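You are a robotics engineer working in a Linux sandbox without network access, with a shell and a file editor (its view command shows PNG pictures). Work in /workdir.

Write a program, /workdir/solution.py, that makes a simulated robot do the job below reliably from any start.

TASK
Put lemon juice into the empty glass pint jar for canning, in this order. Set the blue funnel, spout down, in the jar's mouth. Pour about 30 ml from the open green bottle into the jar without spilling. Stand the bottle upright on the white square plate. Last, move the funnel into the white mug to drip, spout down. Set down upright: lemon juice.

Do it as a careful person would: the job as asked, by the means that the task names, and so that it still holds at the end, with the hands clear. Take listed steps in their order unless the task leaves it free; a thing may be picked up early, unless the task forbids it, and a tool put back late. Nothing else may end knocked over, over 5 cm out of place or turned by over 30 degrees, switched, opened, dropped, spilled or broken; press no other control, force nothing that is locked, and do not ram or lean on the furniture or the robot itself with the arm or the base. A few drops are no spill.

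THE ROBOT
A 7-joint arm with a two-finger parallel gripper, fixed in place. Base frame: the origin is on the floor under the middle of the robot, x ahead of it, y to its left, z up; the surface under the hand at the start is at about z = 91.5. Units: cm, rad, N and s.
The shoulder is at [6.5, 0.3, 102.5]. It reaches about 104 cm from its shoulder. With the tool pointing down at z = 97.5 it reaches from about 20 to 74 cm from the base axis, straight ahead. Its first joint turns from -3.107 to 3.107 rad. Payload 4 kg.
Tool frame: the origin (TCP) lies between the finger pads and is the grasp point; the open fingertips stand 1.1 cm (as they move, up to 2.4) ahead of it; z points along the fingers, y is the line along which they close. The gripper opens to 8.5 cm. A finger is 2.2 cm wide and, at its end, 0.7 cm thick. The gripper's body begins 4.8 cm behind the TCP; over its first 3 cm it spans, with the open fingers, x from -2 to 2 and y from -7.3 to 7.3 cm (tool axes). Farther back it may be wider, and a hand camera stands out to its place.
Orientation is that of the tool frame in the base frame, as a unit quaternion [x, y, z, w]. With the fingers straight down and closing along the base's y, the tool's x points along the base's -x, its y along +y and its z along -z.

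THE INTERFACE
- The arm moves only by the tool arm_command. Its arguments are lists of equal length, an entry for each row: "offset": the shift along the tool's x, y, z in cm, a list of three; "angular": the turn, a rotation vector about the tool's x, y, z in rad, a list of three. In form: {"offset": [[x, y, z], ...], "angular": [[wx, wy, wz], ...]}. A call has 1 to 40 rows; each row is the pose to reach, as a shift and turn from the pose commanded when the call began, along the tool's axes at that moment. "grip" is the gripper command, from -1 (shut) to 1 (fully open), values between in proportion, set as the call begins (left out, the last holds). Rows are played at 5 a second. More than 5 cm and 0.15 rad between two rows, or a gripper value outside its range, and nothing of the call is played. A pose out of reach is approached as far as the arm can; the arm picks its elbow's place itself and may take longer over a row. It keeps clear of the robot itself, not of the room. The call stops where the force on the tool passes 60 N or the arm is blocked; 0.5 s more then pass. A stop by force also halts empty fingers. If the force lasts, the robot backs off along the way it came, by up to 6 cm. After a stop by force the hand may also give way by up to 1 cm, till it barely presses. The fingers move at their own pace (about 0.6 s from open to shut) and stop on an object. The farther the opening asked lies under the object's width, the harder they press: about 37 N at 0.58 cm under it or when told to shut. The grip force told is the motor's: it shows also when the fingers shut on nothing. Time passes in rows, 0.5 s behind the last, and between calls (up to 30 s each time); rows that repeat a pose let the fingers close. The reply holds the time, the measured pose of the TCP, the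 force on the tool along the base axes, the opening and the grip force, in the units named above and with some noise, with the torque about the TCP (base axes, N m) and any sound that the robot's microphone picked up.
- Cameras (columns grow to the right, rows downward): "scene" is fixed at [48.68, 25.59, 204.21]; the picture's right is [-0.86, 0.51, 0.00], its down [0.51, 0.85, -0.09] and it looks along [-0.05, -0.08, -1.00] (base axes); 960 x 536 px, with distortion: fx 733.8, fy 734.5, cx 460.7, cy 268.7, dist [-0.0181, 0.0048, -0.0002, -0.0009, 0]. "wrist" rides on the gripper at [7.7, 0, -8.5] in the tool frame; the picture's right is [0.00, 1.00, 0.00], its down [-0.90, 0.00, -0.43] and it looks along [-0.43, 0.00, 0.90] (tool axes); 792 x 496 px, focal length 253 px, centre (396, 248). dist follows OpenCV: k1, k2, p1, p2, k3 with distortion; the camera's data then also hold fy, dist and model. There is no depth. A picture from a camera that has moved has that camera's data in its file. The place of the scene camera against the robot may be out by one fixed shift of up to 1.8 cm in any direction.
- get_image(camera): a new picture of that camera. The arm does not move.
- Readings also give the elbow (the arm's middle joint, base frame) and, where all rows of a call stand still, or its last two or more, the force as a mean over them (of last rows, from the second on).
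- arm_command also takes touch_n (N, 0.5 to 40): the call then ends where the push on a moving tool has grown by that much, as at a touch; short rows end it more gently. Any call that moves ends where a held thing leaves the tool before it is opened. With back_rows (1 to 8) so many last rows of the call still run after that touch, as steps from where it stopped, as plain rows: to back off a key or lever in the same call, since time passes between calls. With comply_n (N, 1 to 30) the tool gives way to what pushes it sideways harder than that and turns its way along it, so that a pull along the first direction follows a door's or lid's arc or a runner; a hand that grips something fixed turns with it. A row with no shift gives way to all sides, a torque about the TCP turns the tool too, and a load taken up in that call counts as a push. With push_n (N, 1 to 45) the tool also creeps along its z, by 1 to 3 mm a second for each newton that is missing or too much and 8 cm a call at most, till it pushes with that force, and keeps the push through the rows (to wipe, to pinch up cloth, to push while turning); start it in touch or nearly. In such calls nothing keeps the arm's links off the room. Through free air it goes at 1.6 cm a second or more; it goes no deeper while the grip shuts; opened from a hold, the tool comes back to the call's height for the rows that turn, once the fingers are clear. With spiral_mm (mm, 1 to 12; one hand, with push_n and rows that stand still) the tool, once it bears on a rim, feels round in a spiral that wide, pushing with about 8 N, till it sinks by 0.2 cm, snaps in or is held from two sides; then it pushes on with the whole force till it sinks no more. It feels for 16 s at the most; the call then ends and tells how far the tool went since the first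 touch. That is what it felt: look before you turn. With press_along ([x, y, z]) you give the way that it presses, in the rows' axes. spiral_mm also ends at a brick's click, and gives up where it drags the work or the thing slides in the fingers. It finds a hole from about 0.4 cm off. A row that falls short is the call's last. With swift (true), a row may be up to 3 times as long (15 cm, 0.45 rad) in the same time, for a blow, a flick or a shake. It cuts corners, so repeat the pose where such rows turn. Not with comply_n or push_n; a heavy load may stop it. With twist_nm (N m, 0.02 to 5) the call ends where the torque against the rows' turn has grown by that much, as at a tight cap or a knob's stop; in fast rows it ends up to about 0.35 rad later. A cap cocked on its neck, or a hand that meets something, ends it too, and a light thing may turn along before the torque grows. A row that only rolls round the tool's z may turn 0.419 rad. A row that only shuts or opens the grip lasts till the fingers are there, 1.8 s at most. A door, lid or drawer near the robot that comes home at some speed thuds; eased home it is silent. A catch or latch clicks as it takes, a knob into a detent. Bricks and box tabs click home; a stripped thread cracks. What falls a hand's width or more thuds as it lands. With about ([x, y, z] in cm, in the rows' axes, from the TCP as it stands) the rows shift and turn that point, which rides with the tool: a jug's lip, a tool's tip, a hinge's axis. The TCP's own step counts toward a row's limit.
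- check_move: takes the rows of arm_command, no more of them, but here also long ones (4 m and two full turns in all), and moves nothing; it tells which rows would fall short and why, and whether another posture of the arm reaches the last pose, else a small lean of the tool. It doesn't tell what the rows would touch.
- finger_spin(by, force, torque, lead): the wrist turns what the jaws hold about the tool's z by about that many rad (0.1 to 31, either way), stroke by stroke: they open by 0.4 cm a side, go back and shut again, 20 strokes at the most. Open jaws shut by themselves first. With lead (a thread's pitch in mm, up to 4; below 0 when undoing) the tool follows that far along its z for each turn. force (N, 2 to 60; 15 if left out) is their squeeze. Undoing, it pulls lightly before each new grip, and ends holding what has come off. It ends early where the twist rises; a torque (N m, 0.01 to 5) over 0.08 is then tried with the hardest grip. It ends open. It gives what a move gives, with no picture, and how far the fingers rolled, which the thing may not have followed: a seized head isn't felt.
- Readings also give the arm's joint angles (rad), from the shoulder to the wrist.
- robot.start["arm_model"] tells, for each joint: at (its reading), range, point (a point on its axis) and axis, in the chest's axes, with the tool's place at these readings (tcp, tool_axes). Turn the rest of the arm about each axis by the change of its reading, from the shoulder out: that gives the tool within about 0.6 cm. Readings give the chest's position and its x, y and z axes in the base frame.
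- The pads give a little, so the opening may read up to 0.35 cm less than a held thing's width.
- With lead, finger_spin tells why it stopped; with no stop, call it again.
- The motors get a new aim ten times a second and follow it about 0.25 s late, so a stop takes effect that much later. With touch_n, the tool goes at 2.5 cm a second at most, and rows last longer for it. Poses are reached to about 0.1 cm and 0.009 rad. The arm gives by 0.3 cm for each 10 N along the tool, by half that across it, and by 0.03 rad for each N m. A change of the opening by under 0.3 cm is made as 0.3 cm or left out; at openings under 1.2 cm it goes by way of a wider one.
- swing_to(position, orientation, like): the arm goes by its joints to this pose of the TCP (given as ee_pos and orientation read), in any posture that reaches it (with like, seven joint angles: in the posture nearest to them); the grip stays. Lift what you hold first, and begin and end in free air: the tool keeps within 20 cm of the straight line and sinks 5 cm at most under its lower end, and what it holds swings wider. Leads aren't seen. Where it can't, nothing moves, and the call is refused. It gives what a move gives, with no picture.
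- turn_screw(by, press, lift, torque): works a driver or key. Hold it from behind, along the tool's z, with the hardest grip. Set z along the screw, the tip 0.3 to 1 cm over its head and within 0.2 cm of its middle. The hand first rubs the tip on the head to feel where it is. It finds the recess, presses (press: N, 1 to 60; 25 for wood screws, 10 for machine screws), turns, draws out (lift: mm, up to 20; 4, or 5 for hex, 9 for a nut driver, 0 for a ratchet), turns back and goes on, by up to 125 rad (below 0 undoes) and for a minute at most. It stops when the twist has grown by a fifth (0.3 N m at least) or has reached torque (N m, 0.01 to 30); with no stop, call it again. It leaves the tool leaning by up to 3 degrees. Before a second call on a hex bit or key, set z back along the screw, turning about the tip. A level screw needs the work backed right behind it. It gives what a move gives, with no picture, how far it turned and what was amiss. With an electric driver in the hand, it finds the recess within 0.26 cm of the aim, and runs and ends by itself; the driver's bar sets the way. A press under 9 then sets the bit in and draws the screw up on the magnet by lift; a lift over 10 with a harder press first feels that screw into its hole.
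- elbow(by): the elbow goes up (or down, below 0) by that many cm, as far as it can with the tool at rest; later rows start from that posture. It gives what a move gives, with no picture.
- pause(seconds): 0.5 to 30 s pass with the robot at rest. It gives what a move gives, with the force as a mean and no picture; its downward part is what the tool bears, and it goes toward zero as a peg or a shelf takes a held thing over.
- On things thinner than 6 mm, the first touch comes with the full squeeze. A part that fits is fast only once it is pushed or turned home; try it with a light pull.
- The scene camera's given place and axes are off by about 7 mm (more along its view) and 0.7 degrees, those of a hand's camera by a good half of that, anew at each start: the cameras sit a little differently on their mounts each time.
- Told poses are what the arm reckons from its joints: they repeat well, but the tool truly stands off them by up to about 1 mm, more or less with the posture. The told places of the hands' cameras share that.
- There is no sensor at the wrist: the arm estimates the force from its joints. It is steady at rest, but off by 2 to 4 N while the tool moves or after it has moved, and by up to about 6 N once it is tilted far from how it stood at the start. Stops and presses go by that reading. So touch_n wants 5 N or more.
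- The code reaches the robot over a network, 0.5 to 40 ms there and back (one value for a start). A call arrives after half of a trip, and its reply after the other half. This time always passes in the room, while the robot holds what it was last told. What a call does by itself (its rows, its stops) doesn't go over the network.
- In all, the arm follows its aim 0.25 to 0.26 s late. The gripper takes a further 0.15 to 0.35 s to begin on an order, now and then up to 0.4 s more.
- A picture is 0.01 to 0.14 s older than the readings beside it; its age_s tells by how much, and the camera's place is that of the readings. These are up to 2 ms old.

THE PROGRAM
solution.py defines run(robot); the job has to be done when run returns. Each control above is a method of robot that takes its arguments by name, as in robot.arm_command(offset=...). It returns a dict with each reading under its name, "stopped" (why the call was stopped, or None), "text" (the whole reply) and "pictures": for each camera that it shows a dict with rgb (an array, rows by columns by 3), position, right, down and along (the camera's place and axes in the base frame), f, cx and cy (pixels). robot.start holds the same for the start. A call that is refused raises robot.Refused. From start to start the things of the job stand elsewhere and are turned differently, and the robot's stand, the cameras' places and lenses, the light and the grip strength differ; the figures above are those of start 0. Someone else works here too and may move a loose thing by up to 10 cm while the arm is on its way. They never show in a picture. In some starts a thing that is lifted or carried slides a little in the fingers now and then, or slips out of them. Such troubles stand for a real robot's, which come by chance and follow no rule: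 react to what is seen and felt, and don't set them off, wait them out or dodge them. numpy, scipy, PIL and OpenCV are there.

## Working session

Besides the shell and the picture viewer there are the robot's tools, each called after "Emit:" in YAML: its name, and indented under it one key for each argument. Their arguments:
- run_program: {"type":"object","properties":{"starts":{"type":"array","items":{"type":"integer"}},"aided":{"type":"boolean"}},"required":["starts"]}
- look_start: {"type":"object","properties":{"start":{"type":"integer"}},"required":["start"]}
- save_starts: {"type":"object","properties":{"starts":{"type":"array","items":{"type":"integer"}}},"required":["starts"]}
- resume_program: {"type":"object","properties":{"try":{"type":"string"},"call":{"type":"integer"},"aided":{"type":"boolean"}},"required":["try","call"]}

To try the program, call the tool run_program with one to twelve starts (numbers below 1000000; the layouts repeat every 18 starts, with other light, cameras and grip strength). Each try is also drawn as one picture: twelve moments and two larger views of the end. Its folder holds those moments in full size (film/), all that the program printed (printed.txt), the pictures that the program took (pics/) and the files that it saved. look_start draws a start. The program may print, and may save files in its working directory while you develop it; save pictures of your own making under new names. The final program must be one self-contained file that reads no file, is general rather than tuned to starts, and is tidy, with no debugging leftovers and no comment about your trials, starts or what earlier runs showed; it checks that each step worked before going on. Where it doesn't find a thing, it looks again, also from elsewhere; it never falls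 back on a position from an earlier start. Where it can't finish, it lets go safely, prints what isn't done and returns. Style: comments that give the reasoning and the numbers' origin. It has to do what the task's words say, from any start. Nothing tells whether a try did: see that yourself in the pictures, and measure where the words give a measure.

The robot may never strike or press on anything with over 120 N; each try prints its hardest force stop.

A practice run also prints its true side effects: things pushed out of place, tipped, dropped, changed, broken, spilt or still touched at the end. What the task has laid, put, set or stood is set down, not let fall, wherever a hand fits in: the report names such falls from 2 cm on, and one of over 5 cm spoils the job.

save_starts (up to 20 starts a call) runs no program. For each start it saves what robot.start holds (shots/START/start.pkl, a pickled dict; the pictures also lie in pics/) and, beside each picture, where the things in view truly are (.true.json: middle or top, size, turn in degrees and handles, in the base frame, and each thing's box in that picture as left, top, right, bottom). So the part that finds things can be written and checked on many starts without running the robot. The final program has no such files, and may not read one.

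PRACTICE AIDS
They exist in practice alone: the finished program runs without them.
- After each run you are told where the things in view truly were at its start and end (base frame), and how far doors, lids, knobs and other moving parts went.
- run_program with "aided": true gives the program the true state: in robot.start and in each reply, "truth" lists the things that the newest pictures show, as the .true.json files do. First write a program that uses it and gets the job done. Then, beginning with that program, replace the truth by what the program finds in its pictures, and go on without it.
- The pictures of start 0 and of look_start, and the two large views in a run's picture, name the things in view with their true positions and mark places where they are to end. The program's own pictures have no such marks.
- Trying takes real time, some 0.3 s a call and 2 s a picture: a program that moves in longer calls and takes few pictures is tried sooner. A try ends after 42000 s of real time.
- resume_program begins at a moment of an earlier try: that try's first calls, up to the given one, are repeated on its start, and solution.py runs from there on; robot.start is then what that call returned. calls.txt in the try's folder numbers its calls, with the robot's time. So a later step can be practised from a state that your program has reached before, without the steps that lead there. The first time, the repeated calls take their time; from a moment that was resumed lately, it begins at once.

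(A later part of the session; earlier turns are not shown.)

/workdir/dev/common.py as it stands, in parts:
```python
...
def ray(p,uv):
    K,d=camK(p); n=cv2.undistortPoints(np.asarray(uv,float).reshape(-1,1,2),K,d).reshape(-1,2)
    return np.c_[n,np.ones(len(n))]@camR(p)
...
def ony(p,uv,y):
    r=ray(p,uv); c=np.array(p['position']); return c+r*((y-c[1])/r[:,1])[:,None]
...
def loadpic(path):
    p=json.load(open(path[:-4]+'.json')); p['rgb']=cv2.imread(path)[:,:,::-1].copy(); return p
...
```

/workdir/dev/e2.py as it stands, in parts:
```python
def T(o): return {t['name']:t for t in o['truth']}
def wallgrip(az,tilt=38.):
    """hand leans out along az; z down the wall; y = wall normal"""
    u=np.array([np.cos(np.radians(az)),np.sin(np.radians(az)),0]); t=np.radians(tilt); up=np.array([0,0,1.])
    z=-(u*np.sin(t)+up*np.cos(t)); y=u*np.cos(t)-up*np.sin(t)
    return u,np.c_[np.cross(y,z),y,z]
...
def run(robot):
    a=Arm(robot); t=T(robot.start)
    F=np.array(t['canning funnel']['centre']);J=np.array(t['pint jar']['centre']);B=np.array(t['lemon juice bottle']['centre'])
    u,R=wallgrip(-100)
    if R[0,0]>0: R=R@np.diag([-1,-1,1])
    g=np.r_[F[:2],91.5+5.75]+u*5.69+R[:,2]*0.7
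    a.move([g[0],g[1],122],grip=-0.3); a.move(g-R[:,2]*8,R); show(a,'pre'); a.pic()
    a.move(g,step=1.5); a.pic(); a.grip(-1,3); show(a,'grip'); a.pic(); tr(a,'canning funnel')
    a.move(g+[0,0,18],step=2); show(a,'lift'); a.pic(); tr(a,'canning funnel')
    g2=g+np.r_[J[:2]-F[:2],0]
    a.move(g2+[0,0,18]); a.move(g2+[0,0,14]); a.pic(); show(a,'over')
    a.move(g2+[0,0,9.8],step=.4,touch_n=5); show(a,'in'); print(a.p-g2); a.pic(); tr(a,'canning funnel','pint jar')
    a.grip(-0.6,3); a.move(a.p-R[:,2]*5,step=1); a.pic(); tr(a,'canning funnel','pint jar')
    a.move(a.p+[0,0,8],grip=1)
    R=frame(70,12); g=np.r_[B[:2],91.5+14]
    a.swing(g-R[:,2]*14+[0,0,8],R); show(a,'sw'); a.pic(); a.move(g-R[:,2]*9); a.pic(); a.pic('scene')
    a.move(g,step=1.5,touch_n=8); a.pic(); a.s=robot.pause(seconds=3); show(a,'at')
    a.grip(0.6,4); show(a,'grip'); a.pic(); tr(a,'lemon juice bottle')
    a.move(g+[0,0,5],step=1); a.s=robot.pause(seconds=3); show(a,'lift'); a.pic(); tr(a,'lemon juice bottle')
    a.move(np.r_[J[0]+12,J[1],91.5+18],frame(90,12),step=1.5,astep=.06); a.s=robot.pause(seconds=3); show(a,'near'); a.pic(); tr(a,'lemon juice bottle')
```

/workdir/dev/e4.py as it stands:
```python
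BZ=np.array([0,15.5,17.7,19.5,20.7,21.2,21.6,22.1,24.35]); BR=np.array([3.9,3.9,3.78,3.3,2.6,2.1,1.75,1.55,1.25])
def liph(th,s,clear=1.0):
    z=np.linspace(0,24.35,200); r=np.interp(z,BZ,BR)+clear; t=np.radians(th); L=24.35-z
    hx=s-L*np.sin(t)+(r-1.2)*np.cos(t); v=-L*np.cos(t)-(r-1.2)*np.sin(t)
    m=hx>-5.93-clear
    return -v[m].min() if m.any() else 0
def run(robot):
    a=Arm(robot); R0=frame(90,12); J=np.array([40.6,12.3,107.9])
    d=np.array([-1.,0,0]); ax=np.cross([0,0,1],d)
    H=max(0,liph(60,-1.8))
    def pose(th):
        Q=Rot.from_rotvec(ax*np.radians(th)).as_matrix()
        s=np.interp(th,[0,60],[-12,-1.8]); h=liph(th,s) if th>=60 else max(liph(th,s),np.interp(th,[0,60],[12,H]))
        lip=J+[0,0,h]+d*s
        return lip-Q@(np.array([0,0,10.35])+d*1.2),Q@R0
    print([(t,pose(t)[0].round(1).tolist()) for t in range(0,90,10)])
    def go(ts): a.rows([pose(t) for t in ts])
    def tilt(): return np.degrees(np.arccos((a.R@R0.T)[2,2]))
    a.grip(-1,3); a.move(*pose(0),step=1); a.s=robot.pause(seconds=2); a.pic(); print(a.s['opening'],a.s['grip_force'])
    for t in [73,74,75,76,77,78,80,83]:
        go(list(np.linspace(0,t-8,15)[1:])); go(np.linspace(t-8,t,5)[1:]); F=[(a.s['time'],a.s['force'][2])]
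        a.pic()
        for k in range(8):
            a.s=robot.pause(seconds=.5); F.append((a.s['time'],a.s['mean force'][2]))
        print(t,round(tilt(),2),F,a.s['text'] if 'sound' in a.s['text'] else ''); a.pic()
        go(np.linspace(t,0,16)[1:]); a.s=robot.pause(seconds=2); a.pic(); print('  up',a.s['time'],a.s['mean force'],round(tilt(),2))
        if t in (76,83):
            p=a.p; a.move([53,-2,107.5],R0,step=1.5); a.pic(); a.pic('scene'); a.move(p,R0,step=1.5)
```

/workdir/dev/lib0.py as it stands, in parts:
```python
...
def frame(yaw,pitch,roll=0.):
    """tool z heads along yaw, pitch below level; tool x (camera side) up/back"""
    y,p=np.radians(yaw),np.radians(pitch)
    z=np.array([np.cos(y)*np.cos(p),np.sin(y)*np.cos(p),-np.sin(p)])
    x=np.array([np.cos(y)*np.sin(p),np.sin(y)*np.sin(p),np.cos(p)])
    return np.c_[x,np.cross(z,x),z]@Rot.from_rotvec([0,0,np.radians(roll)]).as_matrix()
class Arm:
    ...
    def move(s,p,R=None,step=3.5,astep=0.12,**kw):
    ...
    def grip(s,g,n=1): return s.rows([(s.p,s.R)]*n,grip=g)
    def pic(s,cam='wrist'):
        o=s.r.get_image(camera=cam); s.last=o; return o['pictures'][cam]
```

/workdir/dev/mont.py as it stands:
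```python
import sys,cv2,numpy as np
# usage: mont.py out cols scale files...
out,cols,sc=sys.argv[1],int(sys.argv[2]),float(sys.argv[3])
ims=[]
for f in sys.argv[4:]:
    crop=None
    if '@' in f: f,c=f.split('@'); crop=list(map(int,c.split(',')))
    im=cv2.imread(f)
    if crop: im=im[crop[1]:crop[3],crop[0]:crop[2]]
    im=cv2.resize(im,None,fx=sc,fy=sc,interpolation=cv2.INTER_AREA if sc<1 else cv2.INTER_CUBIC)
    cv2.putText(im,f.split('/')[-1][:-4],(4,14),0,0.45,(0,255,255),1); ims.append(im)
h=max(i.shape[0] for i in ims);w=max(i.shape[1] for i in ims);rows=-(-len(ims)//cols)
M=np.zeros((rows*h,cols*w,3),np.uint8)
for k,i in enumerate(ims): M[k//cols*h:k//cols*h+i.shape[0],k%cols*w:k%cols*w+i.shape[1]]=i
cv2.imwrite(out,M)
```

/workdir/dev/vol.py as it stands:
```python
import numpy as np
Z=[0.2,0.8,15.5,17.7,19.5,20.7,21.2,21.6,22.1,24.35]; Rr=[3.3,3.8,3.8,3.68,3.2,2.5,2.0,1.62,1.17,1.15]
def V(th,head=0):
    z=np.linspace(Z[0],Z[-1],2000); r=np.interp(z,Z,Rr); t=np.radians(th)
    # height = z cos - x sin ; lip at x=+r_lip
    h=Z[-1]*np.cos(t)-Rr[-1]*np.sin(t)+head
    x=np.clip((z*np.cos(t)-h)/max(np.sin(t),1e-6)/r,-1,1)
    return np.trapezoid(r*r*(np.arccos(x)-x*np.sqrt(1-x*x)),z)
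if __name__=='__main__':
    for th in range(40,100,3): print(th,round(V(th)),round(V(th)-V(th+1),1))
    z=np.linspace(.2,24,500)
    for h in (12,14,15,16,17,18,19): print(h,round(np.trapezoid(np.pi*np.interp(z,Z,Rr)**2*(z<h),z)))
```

View /tmp/m.png

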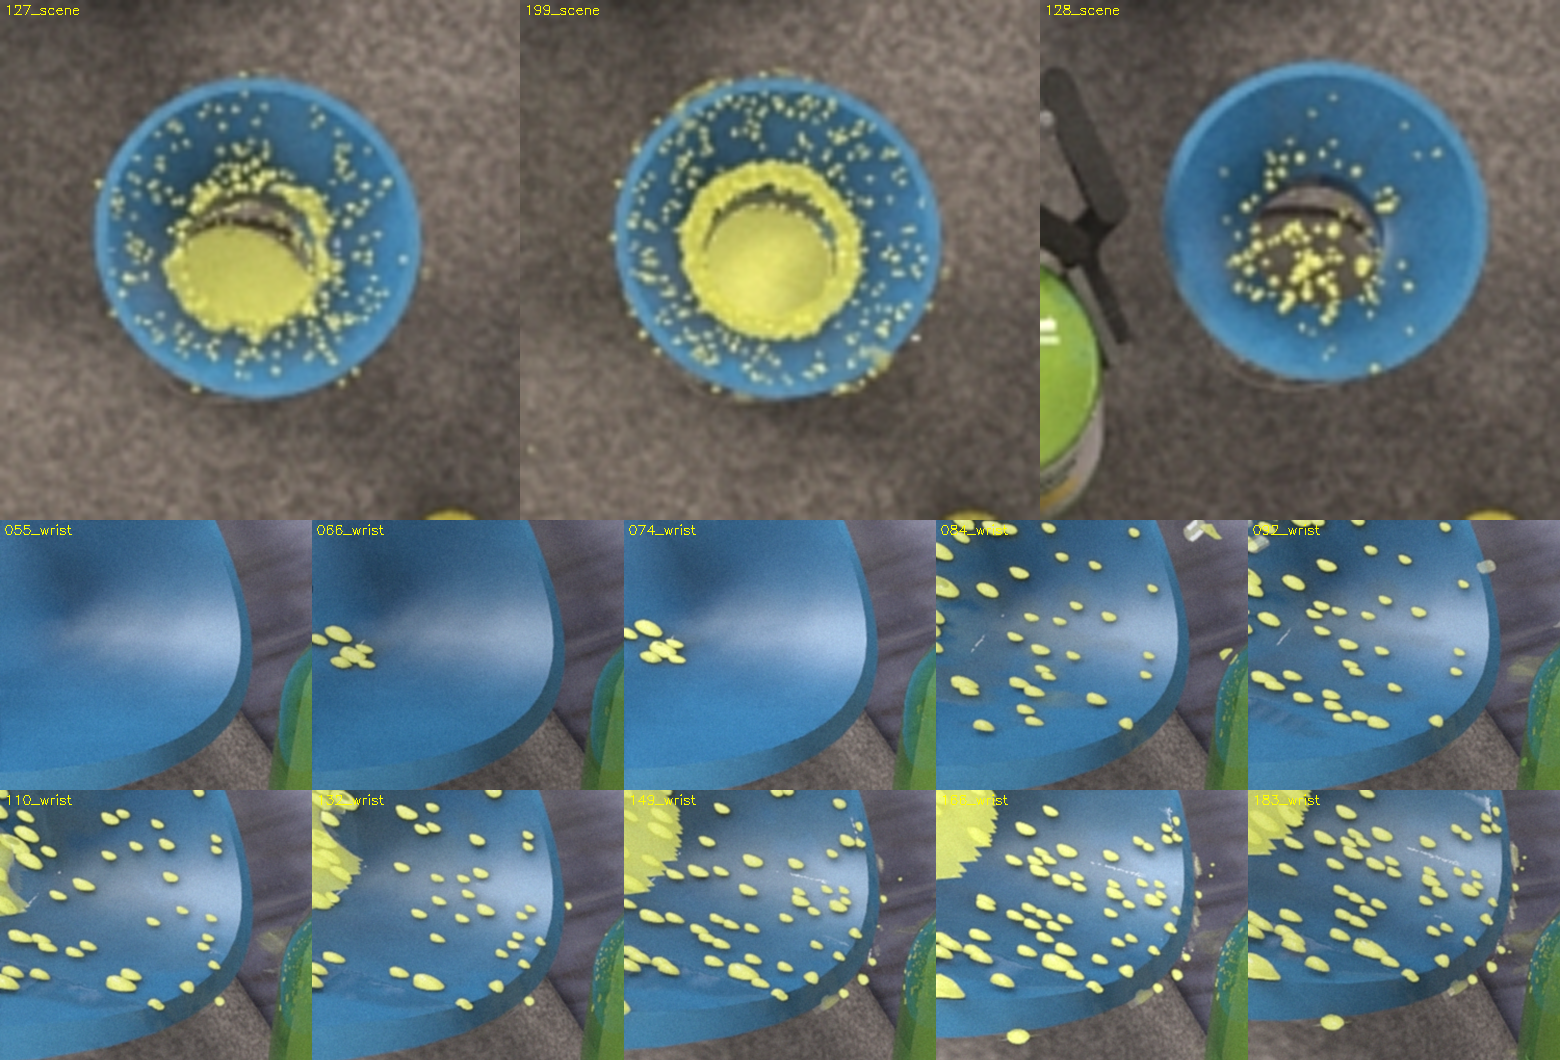

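```bash
cd /workdir/dev; cat > lev0.py <<'EOF'
from common import *
from vol import V
D='/workdir/runs/005_start14/pics/'
for n in ['052','070','088','106','124','145','162','179','196']:
    p=loadpic(D+n+'_wrist.png'); g=p['rgb'][:,385:405,1].astype(float).mean(1)+p['rgb'][:,385:405,0].astype(float).mean(1)
    d=g[2:]-g[:-2]; k=190+np.argmax(d[190:300]); w=np.clip(d[k-3:k+4],0,None); v=(w*np.arange(k-3,k+4)).sum()/w.sum()+1
    X=ony(p,[[395,v]],12.3+3.75)[0]; print(n,round(v,2),X.round(2),round(X[2]-p['position'][2],3))
p=loadpic(D+'066_wrist.png'); r=ray(p,[[40,130]])[0]
for t in np.arange(3,12,.5):
    X=np.array(p['position'])+r*t; rr=np.hypot(X[0]-40.6,X[1]-12.3); print(X.round(2),round(rr,2),round(107.9-(5.45-rr)/.787,2))
EOF
python3 lev0.py
```

```text
052 208.14 [ 53.69  16.05 113.14] -5.645
070 208.2 [ 53.71  16.05 113.1 ] -5.667
088 209.32 [ 53.71  16.05 113.05] -5.704
106 213.13 [ 53.66  16.05 112.94] -5.865
124 219.33 [ 53.76  16.05 112.48] -6.22
145 226.05 [ 53.73  16.05 112.1 ] -6.701
162 235.89 [ 53.69  16.05 111.56] -7.159
179 252.19 [ 53.71  16.05 110.53] -8.208
196 278.62 [ 53.72  16.05 108.65] -10.114
[ 43.22   8.84 109.54] 4.34 106.49
[ 43.13   9.37 108.83] 3.87 105.89
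[ 43.05   9.91 108.12] 3.42 105.32
[ 42.96  10.45 107.41] 3.0 104.79
[ 42.87  10.98 106.7 ] 2.63 104.31
[ 42.78  11.52 105.99] 2.32 103.92
[ 42.7   12.06 105.28] 2.11 103.66
[ 42.61  12.59 104.57] 2.03 103.56
[ 42.52  13.13 103.86] 2.09 103.64
[ 42.44  13.66 103.15] 2.29 103.88
[ 42.35  14.2  102.44] 2.58 104.26
[ 42.26  14.74 101.73] 2.95 104.72
[ 42.18  15.27 101.02] 3.37 105.25
[ 42.09  15.81 100.31] 3.81 105.82
[42.   16.35 99.6 ] 4.28 106.42
[41.92 16.88 98.89] 4.77 107.03
[41.83 17.42 98.18] 5.26 107.66
[41.74 17.95 97.47] 5.77 108.31
```

```bash
cd /workdir/dev
python3 - <<'EOF'
s=open('e4.py').read()
s=s.replace('-1.8','-0.2')
s=s[:s.index('    for t in [73')]+'''    for t in [76.5,77]:
        go(list(np.linspace(0,t-8,15)[1:])); go(np.linspace(t-8,t,5)[1:])
        a.s=robot.pause(seconds=2); a.pic(); a.pic('scene'); a.s=robot.pause(seconds=4)
        print(t,round(tilt(),2))
        go(np.linspace(t,t-10,6)[1:]); a.s=robot.pause(seconds=2); go(np.linspace(t-10,0,14)[1:]); a.s=robot.pause(seconds=2); a.pic()
    a.move([53,-2,110],R0,step=1.5); a.pic('scene')
    R=frame(30,12); a.move([70.3,-1.7,109],R,step=1.5,astep=.06); a.move([70.3,-1.7,105.5],step=.4,touch_n=6); print(a.s['text']); a.grip(1,3); a.pic()
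    a.move(a.p-R[:,2]*9); a.move(a.p+[0,0,12]); a.move([52,-8,118],frame(110,20)); a.pic(); a.move([46,-3,103],frame(110,15)); a.pic(); a.move([43,5,103],frame(110,15)); a.pic()
    a.move([46,-3,103]); a.move([46,-3,120]);a.pic(); a.move([43,8,118],frame(110,60)); a.pic(); a.pic('scene')
'''
open('e5.py','w').write(s)
EOF
cat lib0.py e5.py > ../solution.py
```

```text
(no output)
```

Emit:
resume_program:
  try: "003_start14"
  call: 39

```text
start 14: the program ran to its end; ended at 119 s after 46 calls; force stops 0; side effects: none; picture: runs/006_start14/film.png
truly, at the start (base frame, cm): canning funnel middle [51.5, -3.0, 94.4], turned -90.0 degrees; pint jar middle [40.6, 12.2, 97.9], turned 156.0 degrees; lemon juice bottle middle [61.0, 23.8, 103.7], turned 33.0 degrees; square plate middle [70.3, -1.7, 92.6], turned -86.0 degrees; mug middle [36.5, -8.1, 96.2], turned -99.0 degrees; bottle cap middle [37.0, 25.0, 92.2], turned -90.0 degrees
truly, at the end (base frame, cm): canning funnel middle [40.6, 12.3, 105.1], turned -89.0 degrees; pint jar middle [40.6, 12.2, 97.9], turned 156.0 degrees; lemon juice bottle middle [70.5, -1.5, 104.1], turned -7.0 degrees; square plate middle [70.3, -1.7, 92.6], turned -86.0 degrees; mug middle [36.5, -8.1, 96.2], turned -99.0 degrees; bottle cap middle [37.0, 25.0, 92.2], turned -90.0 degrees; bubble remover middle [56.7, -14.4, 91.8], turned 0.0 degrees; salt jar middle [76.5, 23.7, 95.4], turned -70.0 degrees
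truly, parts that move: rubber strap turns from 0 (shut) to 120 (open) degrees: 0 at the start, 0 to 0 on the way, 0 at the end
[(0, [53.8, 12.3, 109.6]), (10, [53.6, 12.3, 109.3]), (20, [53.3, 12.3, 109.3]), (30, [52.9, 12.3, 109.6]), (40, [52.3, 12.3, 110.1]), (50, [51.5, 12.3, 111.0]), (60, [50.4, 12.3, 111.9]), (70, [50.9, 12.3, 111.8]), (80, [51.2, 12.3, 112.1])]
6.98 32.8
76.5 76.6
77 77.11
STOP stopped in row 9: the force on the tool changed by as much as was asked; the commanded pose now lies on the row's line, as far along as the tool got
time: 103.2
ee_pos: [70.36, -1.67, 106.03]
orientation: [0.749, 0.201, 0.61, -0.163]
force: [0.4, 1.6, -1.9]
ft_torque: [-0.09, 0.16, -0.28]
opening: 6.98
grip_force: 32.5
joint angles: [-1.171, 1.239, -1.508, 1.902, -0.555, -0.175, 1.799]
elbow: [20.29, -36.9, 116.79]
joints allow a turn about the tool's z of: [6.283, -3.491]
chest position: [0.0, -0.02, 102.49]
chest axes: [[1.0, 0.0, -0.0001], [0.0, 1.0, 0.0], [0.0001, 0.0, 1.0]]
stopped in row 9: the force on the tool changed by as much as was asked; the commanded pose now lies on the row's line, as far along as the tool got
```

```bash
cd /workdir/runs/006_start14; ls pics/*.png | sed 's/pics.//;s/.png//' | tr '\n' ' '; W=($(ls pics/*wrist.png)); S=($(ls pics/*scene.png)); python3 /workdir/dev/mont.py /tmp/a.png 3 0.66 ${W[1]} ${W[3]} ${W[5]} ${W[7]} ${W[8]} ${W[10]};  python3 /workdir/dev/mont.py /tmp/b.png 3 3.26 ${S[0]}@410,230,570,390 ${S[1]}@410,230,570,390 ${S[2]}@410,230,570,390; python3 -c "
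import cv2,numpy as np
a=cv2.imread('/tmp/a.png');b=cv2.imread('/tmp/b.png');w=min(a.shape[1],b.shape[1]);cv2.imwrite('/tmp/m.png',np.vstack([a[:,:w],b[:,:w]]))"
```

```text
052_wrist 057_wrist 058_scene 066_wrist 071_wrist 072_scene 080_wrist 083_scene 088_wrist 093_wrist 095_wrist 097_wrist 100_wrist 103_wrist 104_scene 
```

View /tmp/m.png

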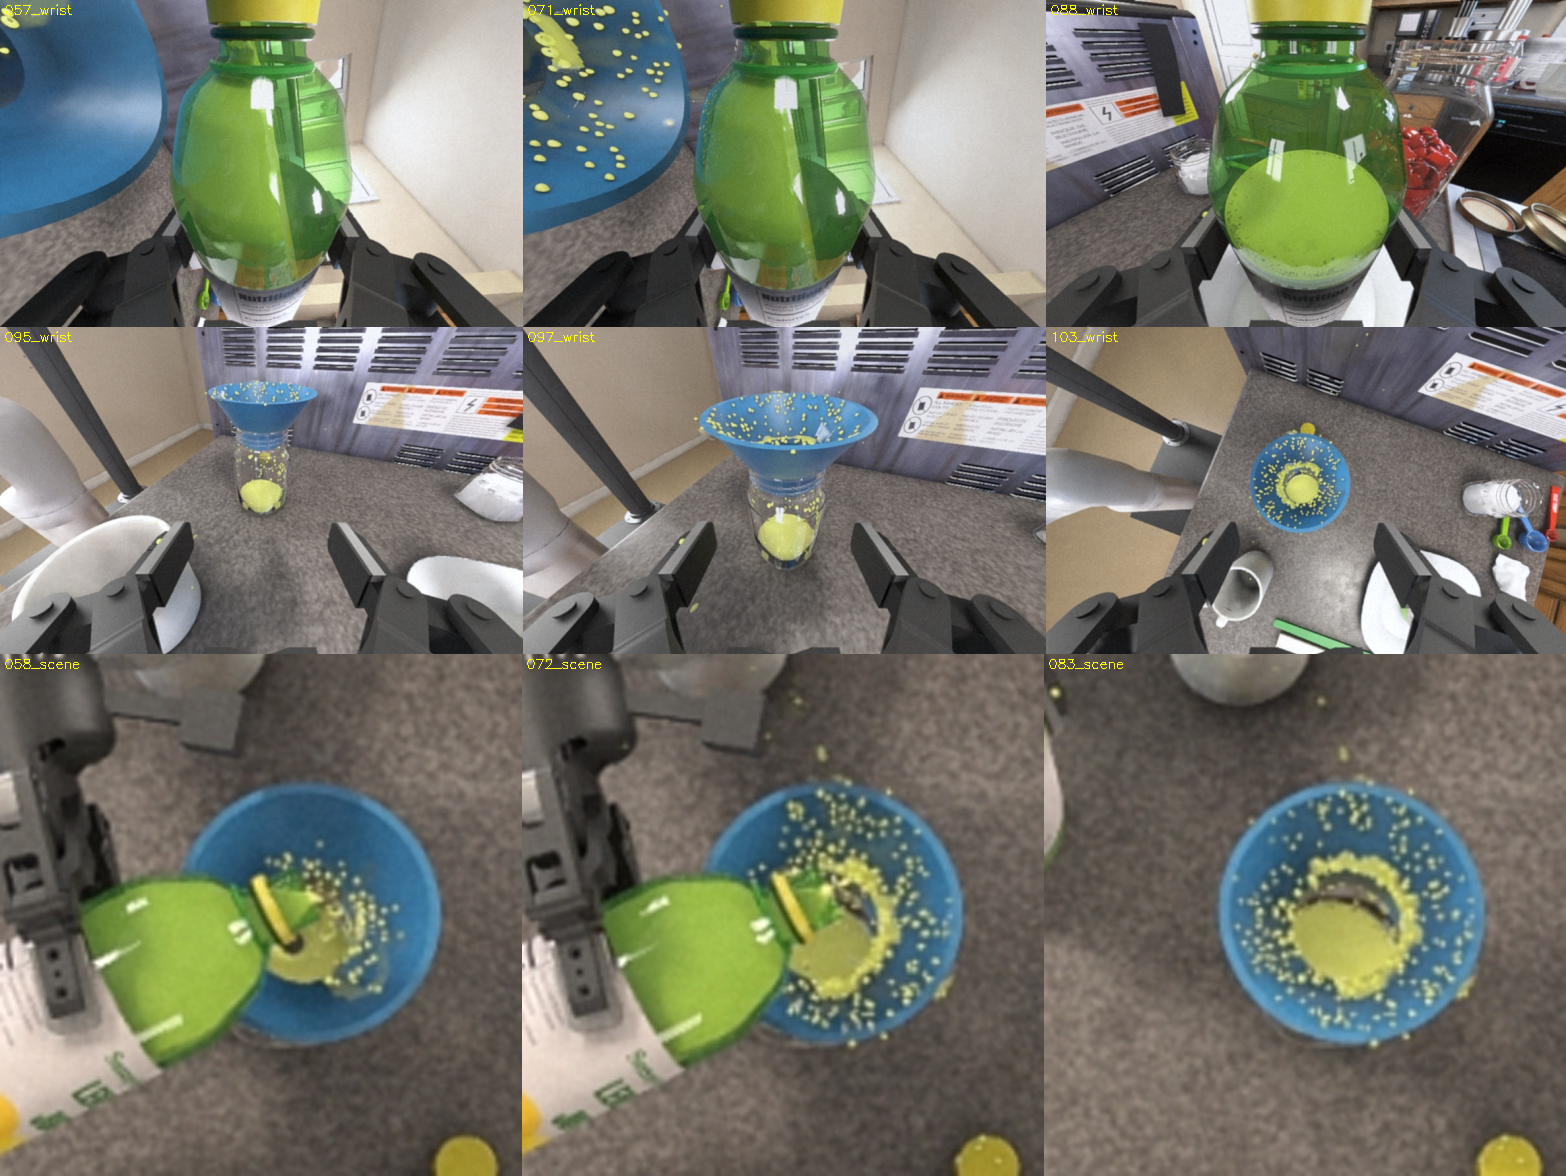

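```bash
cd /workdir/dev; cat > lev1.py <<'EOF'
from common import *
import sys,glob
D=sys.argv[1]+'/pics/'
h0=None
for n in sys.argv[2:]:
    p=loadpic(D+n+'_wrist.png'); g=p['rgb'][:,385:405,1].astype(float).mean(1)+p['rgb'][:,385:405,0].astype(float).mean(1)
    d=g[2:]-g[:-2]; k=190+np.argmax(d[190:300]); w=np.clip(d[k-3:k+4],0,None); v=(w*np.arange(k-3,k+4)).sum()/w.sum()+1
    r=ray(p,[[395,v]])[0]; h=r[2]/np.hypot(*r[:2])*10.45; h0=h0 or h; print(n,round(v,2),round(h,3),'ml',round((h0-h)*44.2,1))
EOF
python3 lev1.py ../runs/006_start14 052 066 080; cd ../runs/006_start14;  python3 /workdir/dev/mont.py /tmp/m.png 2 6 pics/095_wrist.png@340,150,450,300 pics/097_wrist.png@335,225,455,375
cd /workdir/dev; python3 - <<'EOF'
s=open('e4.py').read()
s=s.replace('-1.8','-1.1').replace('clear=1.0','clear=0.6')
s=s[:s.index('    for t in [73')]+'''    for t in [75.3,76,76.6]:
        go(list(np.linspace(0,t-8,15)[1:])); go(np.linspace(t-8,t,13)[1:])
        a.s=robot.pause(seconds=2); a.pic('scene'); a.s=robot.pause(seconds=6)
        print(t,round(tilt(),2))
        go(np.linspace(t,t-10,11)[1:]); a.s=robot.pause(seconds=2); go(np.linspace(t-10,0,14)[1:]); a.s=robot.pause(seconds=2); a.pic(); a.pic('scene')
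'''
open('e6.py','w').write(s)
EOF
cat lib0.py e6.py > ../solution.py
```

```text
052 208.14 -5.689 ml 0.0
066 220.05 -6.311 ml 27.5
080 226.37 -6.69 ml 44.3
```

View /tmp/m.png

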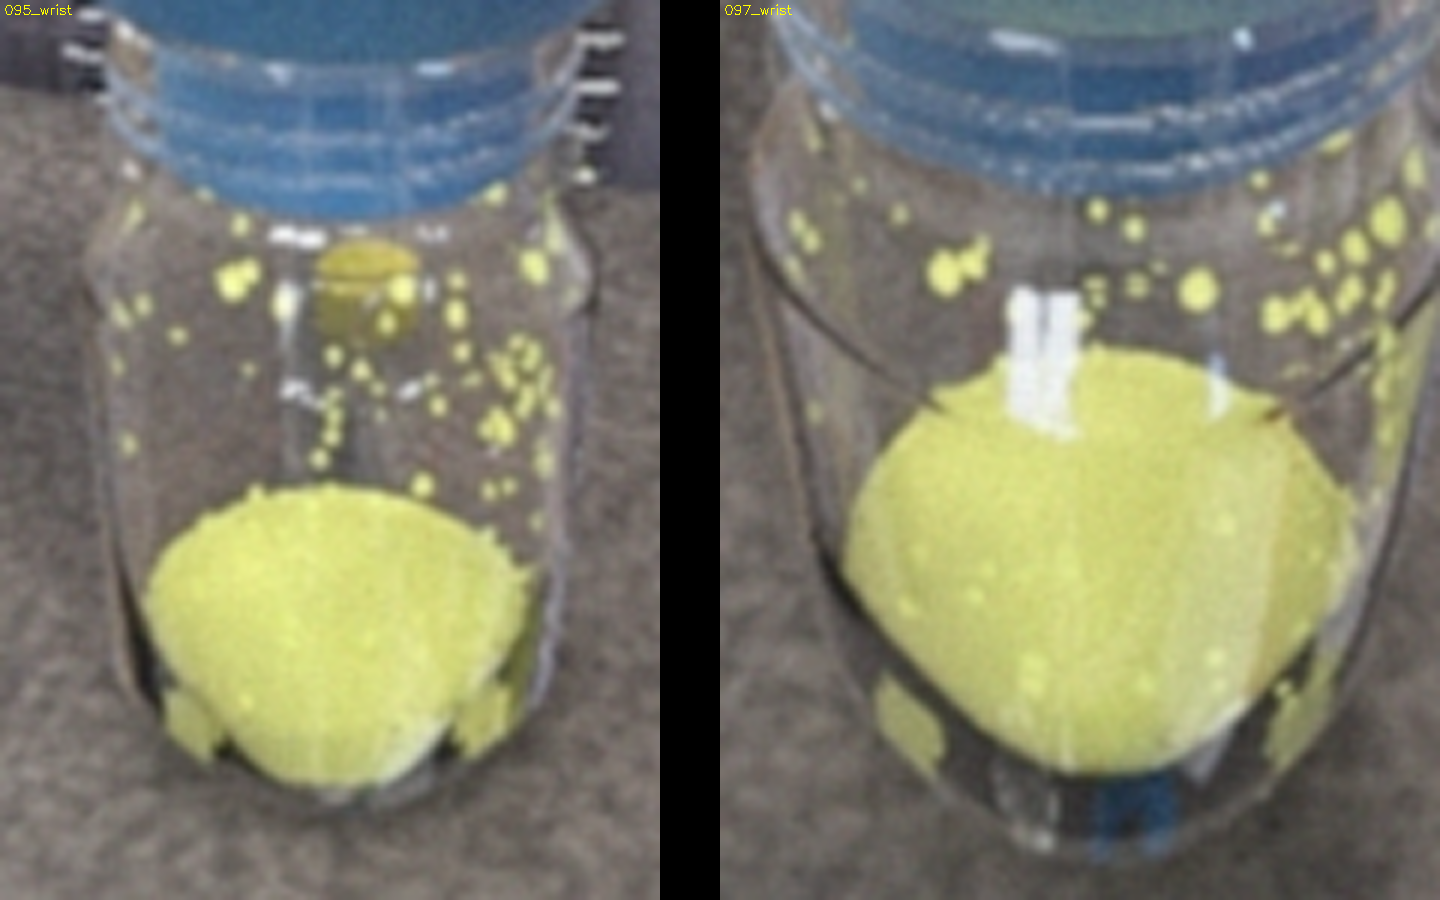

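Emit:
resume_program:
  try: "003_start14"
  call: 39

```text
start 14: the program ran to its end; ended at 130 s after 37 calls; force stops 0; side effects: lemon juice is still touched; picture: runs/007_start14/film.png
truly, at the start (base frame, cm): canning funnel middle [51.5, -3.0, 94.4], turned -90.0 degrees; pint jar middle [40.6, 12.2, 97.9], turned 156.0 degrees; lemon juice bottle middle [61.0, 23.8, 103.7], turned 33.0 degrees; square plate middle [70.3, -1.7, 92.6], turned -86.0 degrees; mug middle [36.5, -8.1, 96.2], turned -99.0 degrees; bottle cap middle [37.0, 25.0, 92.2], turned -90.0 degrees
truly, at the end (base frame, cm): canning funnel middle [40.6, 12.3, 105.1], turned -89.0 degrees; pint jar middle [40.6, 12.2, 97.9], turned 156.0 degrees; lemon juice bottle middle [53.8, 12.6, 107.6], turned 53.0 degrees; square plate middle [70.3, -1.7, 92.6], turned -86.0 degrees; mug middle [36.5, -8.1, 96.2], turned -99.0 degrees; bottle cap middle [37.0, 25.0, 92.2], turned -90.0 degrees; salt jar middle [76.5, 23.7, 95.4], turned -70.0 degrees; bubble remover middle [56.7, -14.4, 91.8], turned 0.0 degrees; teaspoon measure middle [82.4, 21.2, 91.8], turned -88.0 degrees; rubber strap middle [82.5, 35.4, 109.1], turned to 0.0 degrees (shut 0.0, open 120.0); paper towel middle [86.4, 10.5, 92.3], its own corners [[82.9, 14.1, 92.5], [83.4, 8.2, 94.0], [90.1, 6.9, 92.7], [90.3, 13.6, 91.5]], 88% lying open; tablespoon measure middle [85.4, 22.3, 92.1], turned -55.0 degrees; half-gallon jar middle [87.8, -6.3, 102.7], turned -84.0 degrees; half-teaspoon measure middle [91.6, 26.0, 91.8], turned -88.0 degrees
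truly, parts that move: rubber strap turns from 0 (shut) to 120 (open) degrees: 0 at the start, 0 to 0 on the way, 0 at the end
[(0, [53.8, 12.3, 109.6]), (10, [53.8, 12.3, 109.1]), (20, [53.6, 12.3, 108.9]), (30, [53.4, 12.3, 109.0]), (40, [52.9, 12.3, 109.3]), (50, [52.2, 12.3, 109.9]), (60, [51.3, 12.3, 110.6]), (70, [51.8, 12.3, 110.8]), (80, [52.1, 12.3, 111.3])]
6.98 32.8
75.3 75.13
76 75.95
76.6 76.84
```

```bash
cd /workdir/runs/007_start14; python3 - <<'EOF'
import sys; sys.path.insert(0,'/workdir/dev')
from common import *
D='/workdir/runs/006_start14/pics/'
for n,uv in [('095',[[340+330/6-.5,150+487/6-.5]]),('097',[[335+(1090-720)/6-.5,225+345/6-.5]])]:
    p=loadpic(D+n+'_wrist.png'); r=ray(p,uv)[0]; c=np.array(p['position']); d=np.linalg.norm(c[:2]-[40.6,12.2])
    print(n,[(R,round(c[2]+r[2]/np.hypot(*r[:2])*(d+R)-91.5,2)) for R in (3.2,3.5)])
EOF
cd /workdir/dev; python3 lev1.py ../runs/007_start14 $(ls ../runs/007_start14/pics/*wrist.png | sed 's/.*pics.//;s/_wrist.png//'); cd ../runs/007_start14; python3 /workdir/dev/mont.py /tmp/m.png 3 3 $(ls pics/*scene.png | sed 's/$/@410,230,570,390/')
```

```text
095 [(3.2, np.float64(2.24)), (3.5, np.float64(2.02))]
097 [(3.2, np.float64(1.99)), (3.5, np.float64(1.65))]
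052 208.13 -5.688 ml 0.0
067 211.88 -5.911 ml 9.8
082 218.21 -6.233 ml 24.1
096 221.64 -6.319 ml 27.9
```

View /tmp/m.png

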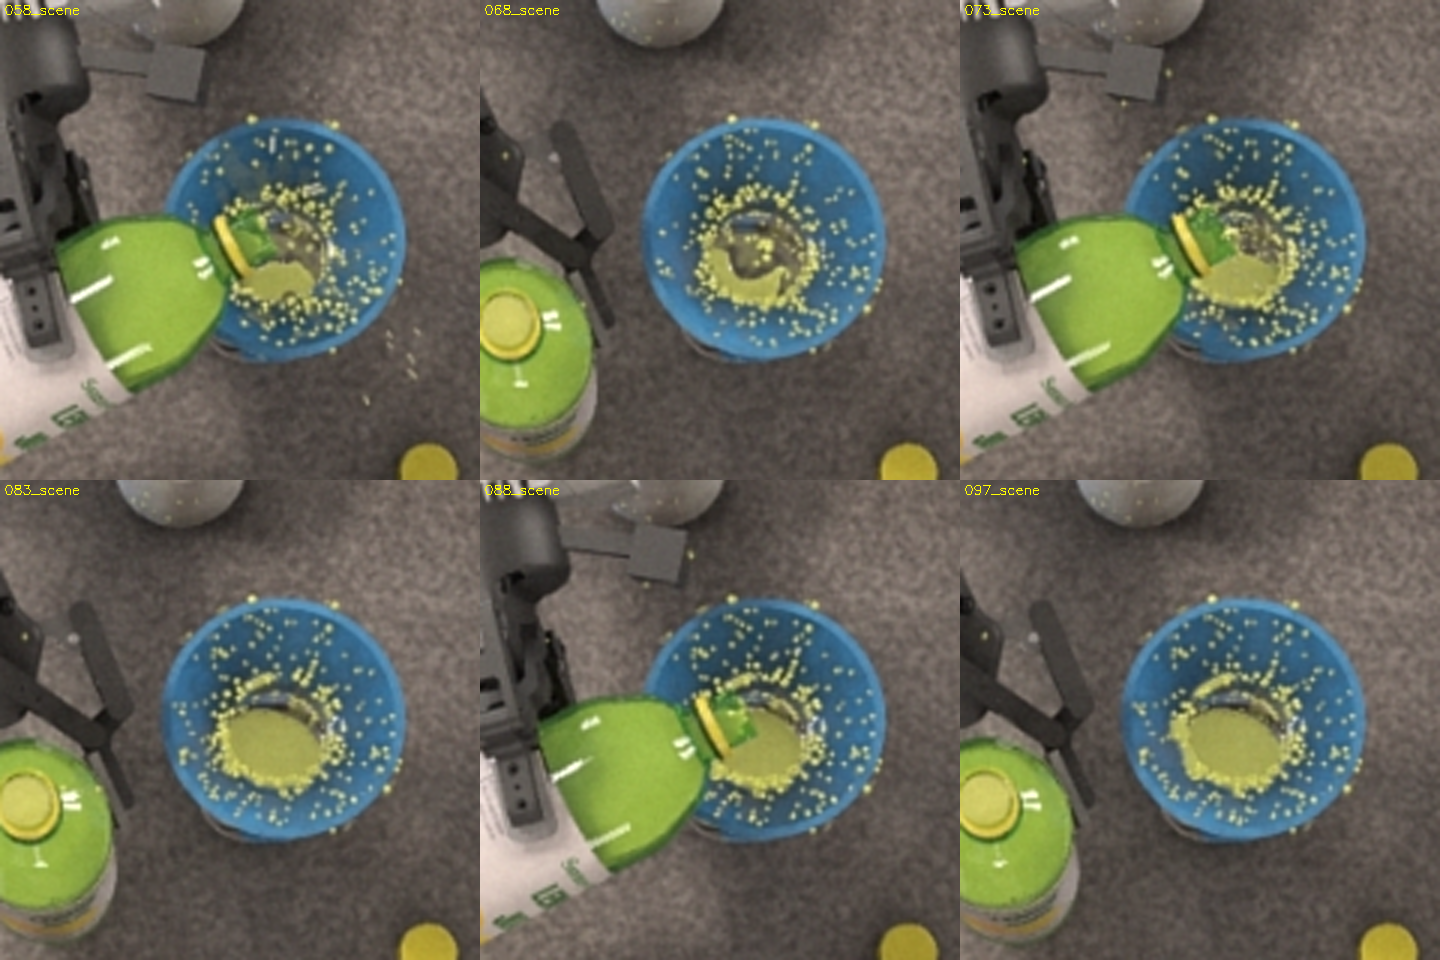

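```bash
cd /workdir/dev
python3 - <<'EOF'
s=open('e2.py').read()
s=s.replace('tilt=38.','tilt=44.').replace("R=frame(70,12); g=np.r_[B[:2],91.5+14]","R=frame(70,5); g=np.r_[B[:2],91.5+15.3]").replace('a.grip(0.6,4)','a.grip(-1,4)').replace("91.5+18],frame(90,12)","91.5+19.5],frame(90,5)")
s=s.replace('a.pic(); ','').replace("; a.pic()\n","\n")
s+='''    pour(a,robot)
'''
t=open('e4.py').read().replace('-1.8','-1.0').replace('clear=1.0','clear=0.6').replace('10.35','9.05').replace('frame(90,12)','frame(90,5)').replace('def run(robot):\n    a=Arm(robot);','def pour(a,robot):\n   ').replace("a.grip(-1,3); ","")
t=t[:t.index('    for t in [73')]+'''    for t in [75,77.5]:
        go(list(np.linspace(0,t-8,15)[1:])); go(np.linspace(t-8,t,5)[1:])
        for k in range(4): a.pic(); a.s=robot.pause(seconds=.5)
        a.pic()
        print(t,round(tilt(),2))
        go(np.linspace(t,t-10,4)[1:]); a.pic(); go(np.linspace(t-10,0,14)[1:]); a.s=robot.pause(seconds=2); a.pic(); a.pic('scene')
'''
open('e7.py','w').write(s+t); open('e7b.py','w').write(t)
EOF
cat lib0.py e7.py > ../solution.py
```

```text
(no output)
```

Emit:
run_program:
  starts: [14]
  aided: true

```text
start 14: the program ran to its end; ended at 83 s after 65 calls; force stops 0; side effects: lemon juice is still touched; picture: runs/008_start14/film.png
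truly, at the start (base frame, cm): canning funnel middle [51.5, -3.0, 94.4], turned -90.0 degrees; pint jar middle [40.6, 12.2, 97.9], turned 156.0 degrees; lemon juice bottle middle [61.0, 23.8, 103.7], turned 33.0 degrees; square plate middle [70.3, -1.7, 92.6], turned -86.0 degrees; mug middle [36.5, -8.1, 96.2], turned -99.0 degrees; bottle cap middle [37.0, 25.0, 92.2], turned -90.0 degrees
truly, at the end (base frame, cm): canning funnel middle [40.7, 12.2, 105.1], turned -86.0 degrees; pint jar middle [40.6, 12.2, 97.9], turned 156.0 degrees; lemon juice bottle middle [53.8, 12.5, 107.6], turned 53.0 degrees; square plate middle [70.3, -1.7, 92.6], turned -86.0 degrees; mug middle [36.5, -8.1, 96.2], turned -99.0 degrees; bottle cap middle [37.0, 25.0, 92.2], turned -90.0 degrees; salt jar middle [76.5, 23.7, 95.4], turned -70.0 degrees; bubble remover middle [56.7, -14.4, 91.8], turned 0.0 degrees; teaspoon measure middle [82.4, 21.2, 91.8], turned -88.0 degrees; rubber strap middle [82.5, 35.4, 109.1], turned to 0.0 degrees (shut 0.0, open 120.0); paper towel middle [86.4, 10.5, 92.3], its own corners [[82.9, 14.1, 92.5], [83.4, 8.2, 94.0], [90.1, 6.9, 92.7], [90.3, 13.6, 91.5]], 88% lying open; tablespoon measure middle [85.4, 22.3, 92.1], turned -55.0 degrees; half-gallon jar middle [87.8, -6.3, 102.7], turned -84.0 degrees; half-teaspoon measure middle [91.6, 26.0, 91.8], turned -88.0 degrees
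truly, parts that move: rubber strap turns from 0 (shut) to 120 (open) degrees: 0 at the start, 0 to 0 on the way, 0 at the end
7, 95.4], 'yaw': -90.0, 'tilt': 13, 'foot_top_z': [91.3, 99.6]}
lift 11.9 [50.64, -8.16, 114.8] [0.2, 0.4, 0.2] None [-0.01, -0.07, -0.01] 0.43 31.8 [-1.197, 0.97, -1.684, 1.168, 0.3, 1.62, 2.735]
    canning funnel {'centre': [51.5, -2.6, 113.5], 'yaw': -90.0, 'tilt': 12, 'foot_top_z': [109.4, 117.6]}
over 14.6 [39.7, 7.06, 110.79] [0.1, 0.7, 0.2] None [-0.06, -0.01, 0.14] 0.43 31.4 [-1.414, 0.848, -1.88, 1.824, 0.183, 1.138, 2.539]
STOP stopped in row 8: the force on the tool changed by as much as was asked; the commanded pose now lies on the row's line, as far along as the tool got
in 16.8 [39.71, 7.13, 108.4] [-0.1, 0.3, 0.5] None [0.15, -0.27, -0.02] 0.43 31.4 [-1.407, 0.864, -1.841, 1.878, 0.202, 1.08, 2.56]
[ 0.014  0.055 11.654]
    canning funnel {'centre': [40.6, 12.7, 107.1], 'yaw': -89.0, 'tilt': 13, 'foot_top_z': [103.0, 111.3]}
    pint jar {'centre': [40.6, 12.2, 97.9], 'yaw': 156.0, 'tilt': 0, 'foot_top_z': [91.5, 104.3]}
    canning funnel {'centre': [40.7, 12.2, 105.1], 'yaw': -86.0, 'tilt': 0, 'foot_top_z': [102.1, 108.0]}
    pint jar {'centre': [40.6, 12.2, 97.9], 'yaw': 156.0, 'tilt': 0, 'foot_top_z': [91.5, 104.3]}
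sw 24.6 [56.28, 10.69, 115.97] [0.1, 1.4, 2.4] None [-0.22, -0.06, 0.09] 8.5 0.0 [-1.171, 1.019, -1.426, 1.766, -0.648, 0.735, 1.808]
at 33.6 [60.99, 23.78, 106.81] [-0.5, 1.1, 2.3] [-0.31, 1.09, 2.29] [-0.11, -0.21, -0.07] 8.5 0.1 [-0.827, 1.272, -1.421, 1.815, -0.648, 0.307, 2.004]
grip 35.5 [60.97, 23.72, 106.86] [-1.3, 0.1, 2.6] [-0.71, 0.79, 2.67] [-0.13, -0.12, -0.13] 6.98 34.5 [-0.827, 1.274, -1.422, 1.815, -0.648, 0.307, 2.002]
    lemon juice bottle {'centre': [61.0, 23.9, 103.7], 'yaw': 33.0, 'tilt': 0, 'foot_top_z': [91.5, 115.9]}
lift 40.6 [61.07, 23.9, 111.79] [-1.0, 1.9, -6.8] [-1.01, 1.89, -6.83] [0.0, -0.11, -0.34] 6.98 34.2 [-0.833, 1.145, -1.431, 1.777, -0.71, 0.368, 1.937]
    lemon juice bottle {'centre': [61.1, 24.0, 108.6], 'yaw': 33.0, 'tilt': 0, 'foot_top_z': [96.4, 120.8]}
near 46.8 [52.6, 12.14, 111.0] [-0.4, 1.6, -8.0] [-0.37, 1.62, -8.03] [0.21, -0.31, -0.06] 6.98 34.2 [-1.011, 1.136, -1.307, 1.588, -0.471, 1.101, 1.806]
    lemon juice bottle {'centre': [52.6, 12.3, 107.8], 'yaw': 53.0, 'tilt': 0, 'foot_top_z': [95.6, 120.1]}
[(0, [53.8, 12.3, 110.8]), (10, [53.5, 12.3, 110.4]), (20, [53.2, 12.3, 110.1]), (30, [52.7, 12.3, 110.1]), (40, [52.0, 12.3, 110.4]), (50, [51.1, 12.3, 110.8]), (60, [50.0, 12.3, 111.3]), (70, [50.5, 12.3, 111.3]), (80, [50.7, 12.3, 111.6])]
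6.98 33.9
75 74.96
77.5 77.88
```

```bash
cd /workdir/runs/008_start14; ls pics/*.png | sed 's/pics.//;s/.png//' | tr '\n' ' '; W=($(ls pics/*wrist.png | tail -15)); python3 /workdir/dev/mont.py /tmp/m.png 4 0.85 $(for k in 1 2 3 5 6 8 9 10 11 12 13 14; do echo ${W[$k]}@0,0,480,330; done)
```

```text
000_scene 000_wrist 006_scene 008_scene 012_scene 015_scene 020_scene 025_scene 029_scene 033_scene 036_wrist 040_wrist 042_wrist 044_wrist 046_wrist 049_wrist 051_wrist 055_wrist 056_scene 059_wrist 062_wrist 064_wrist 066_wrist 068_wrist 070_wrist 074_wrist 075_scene 
```

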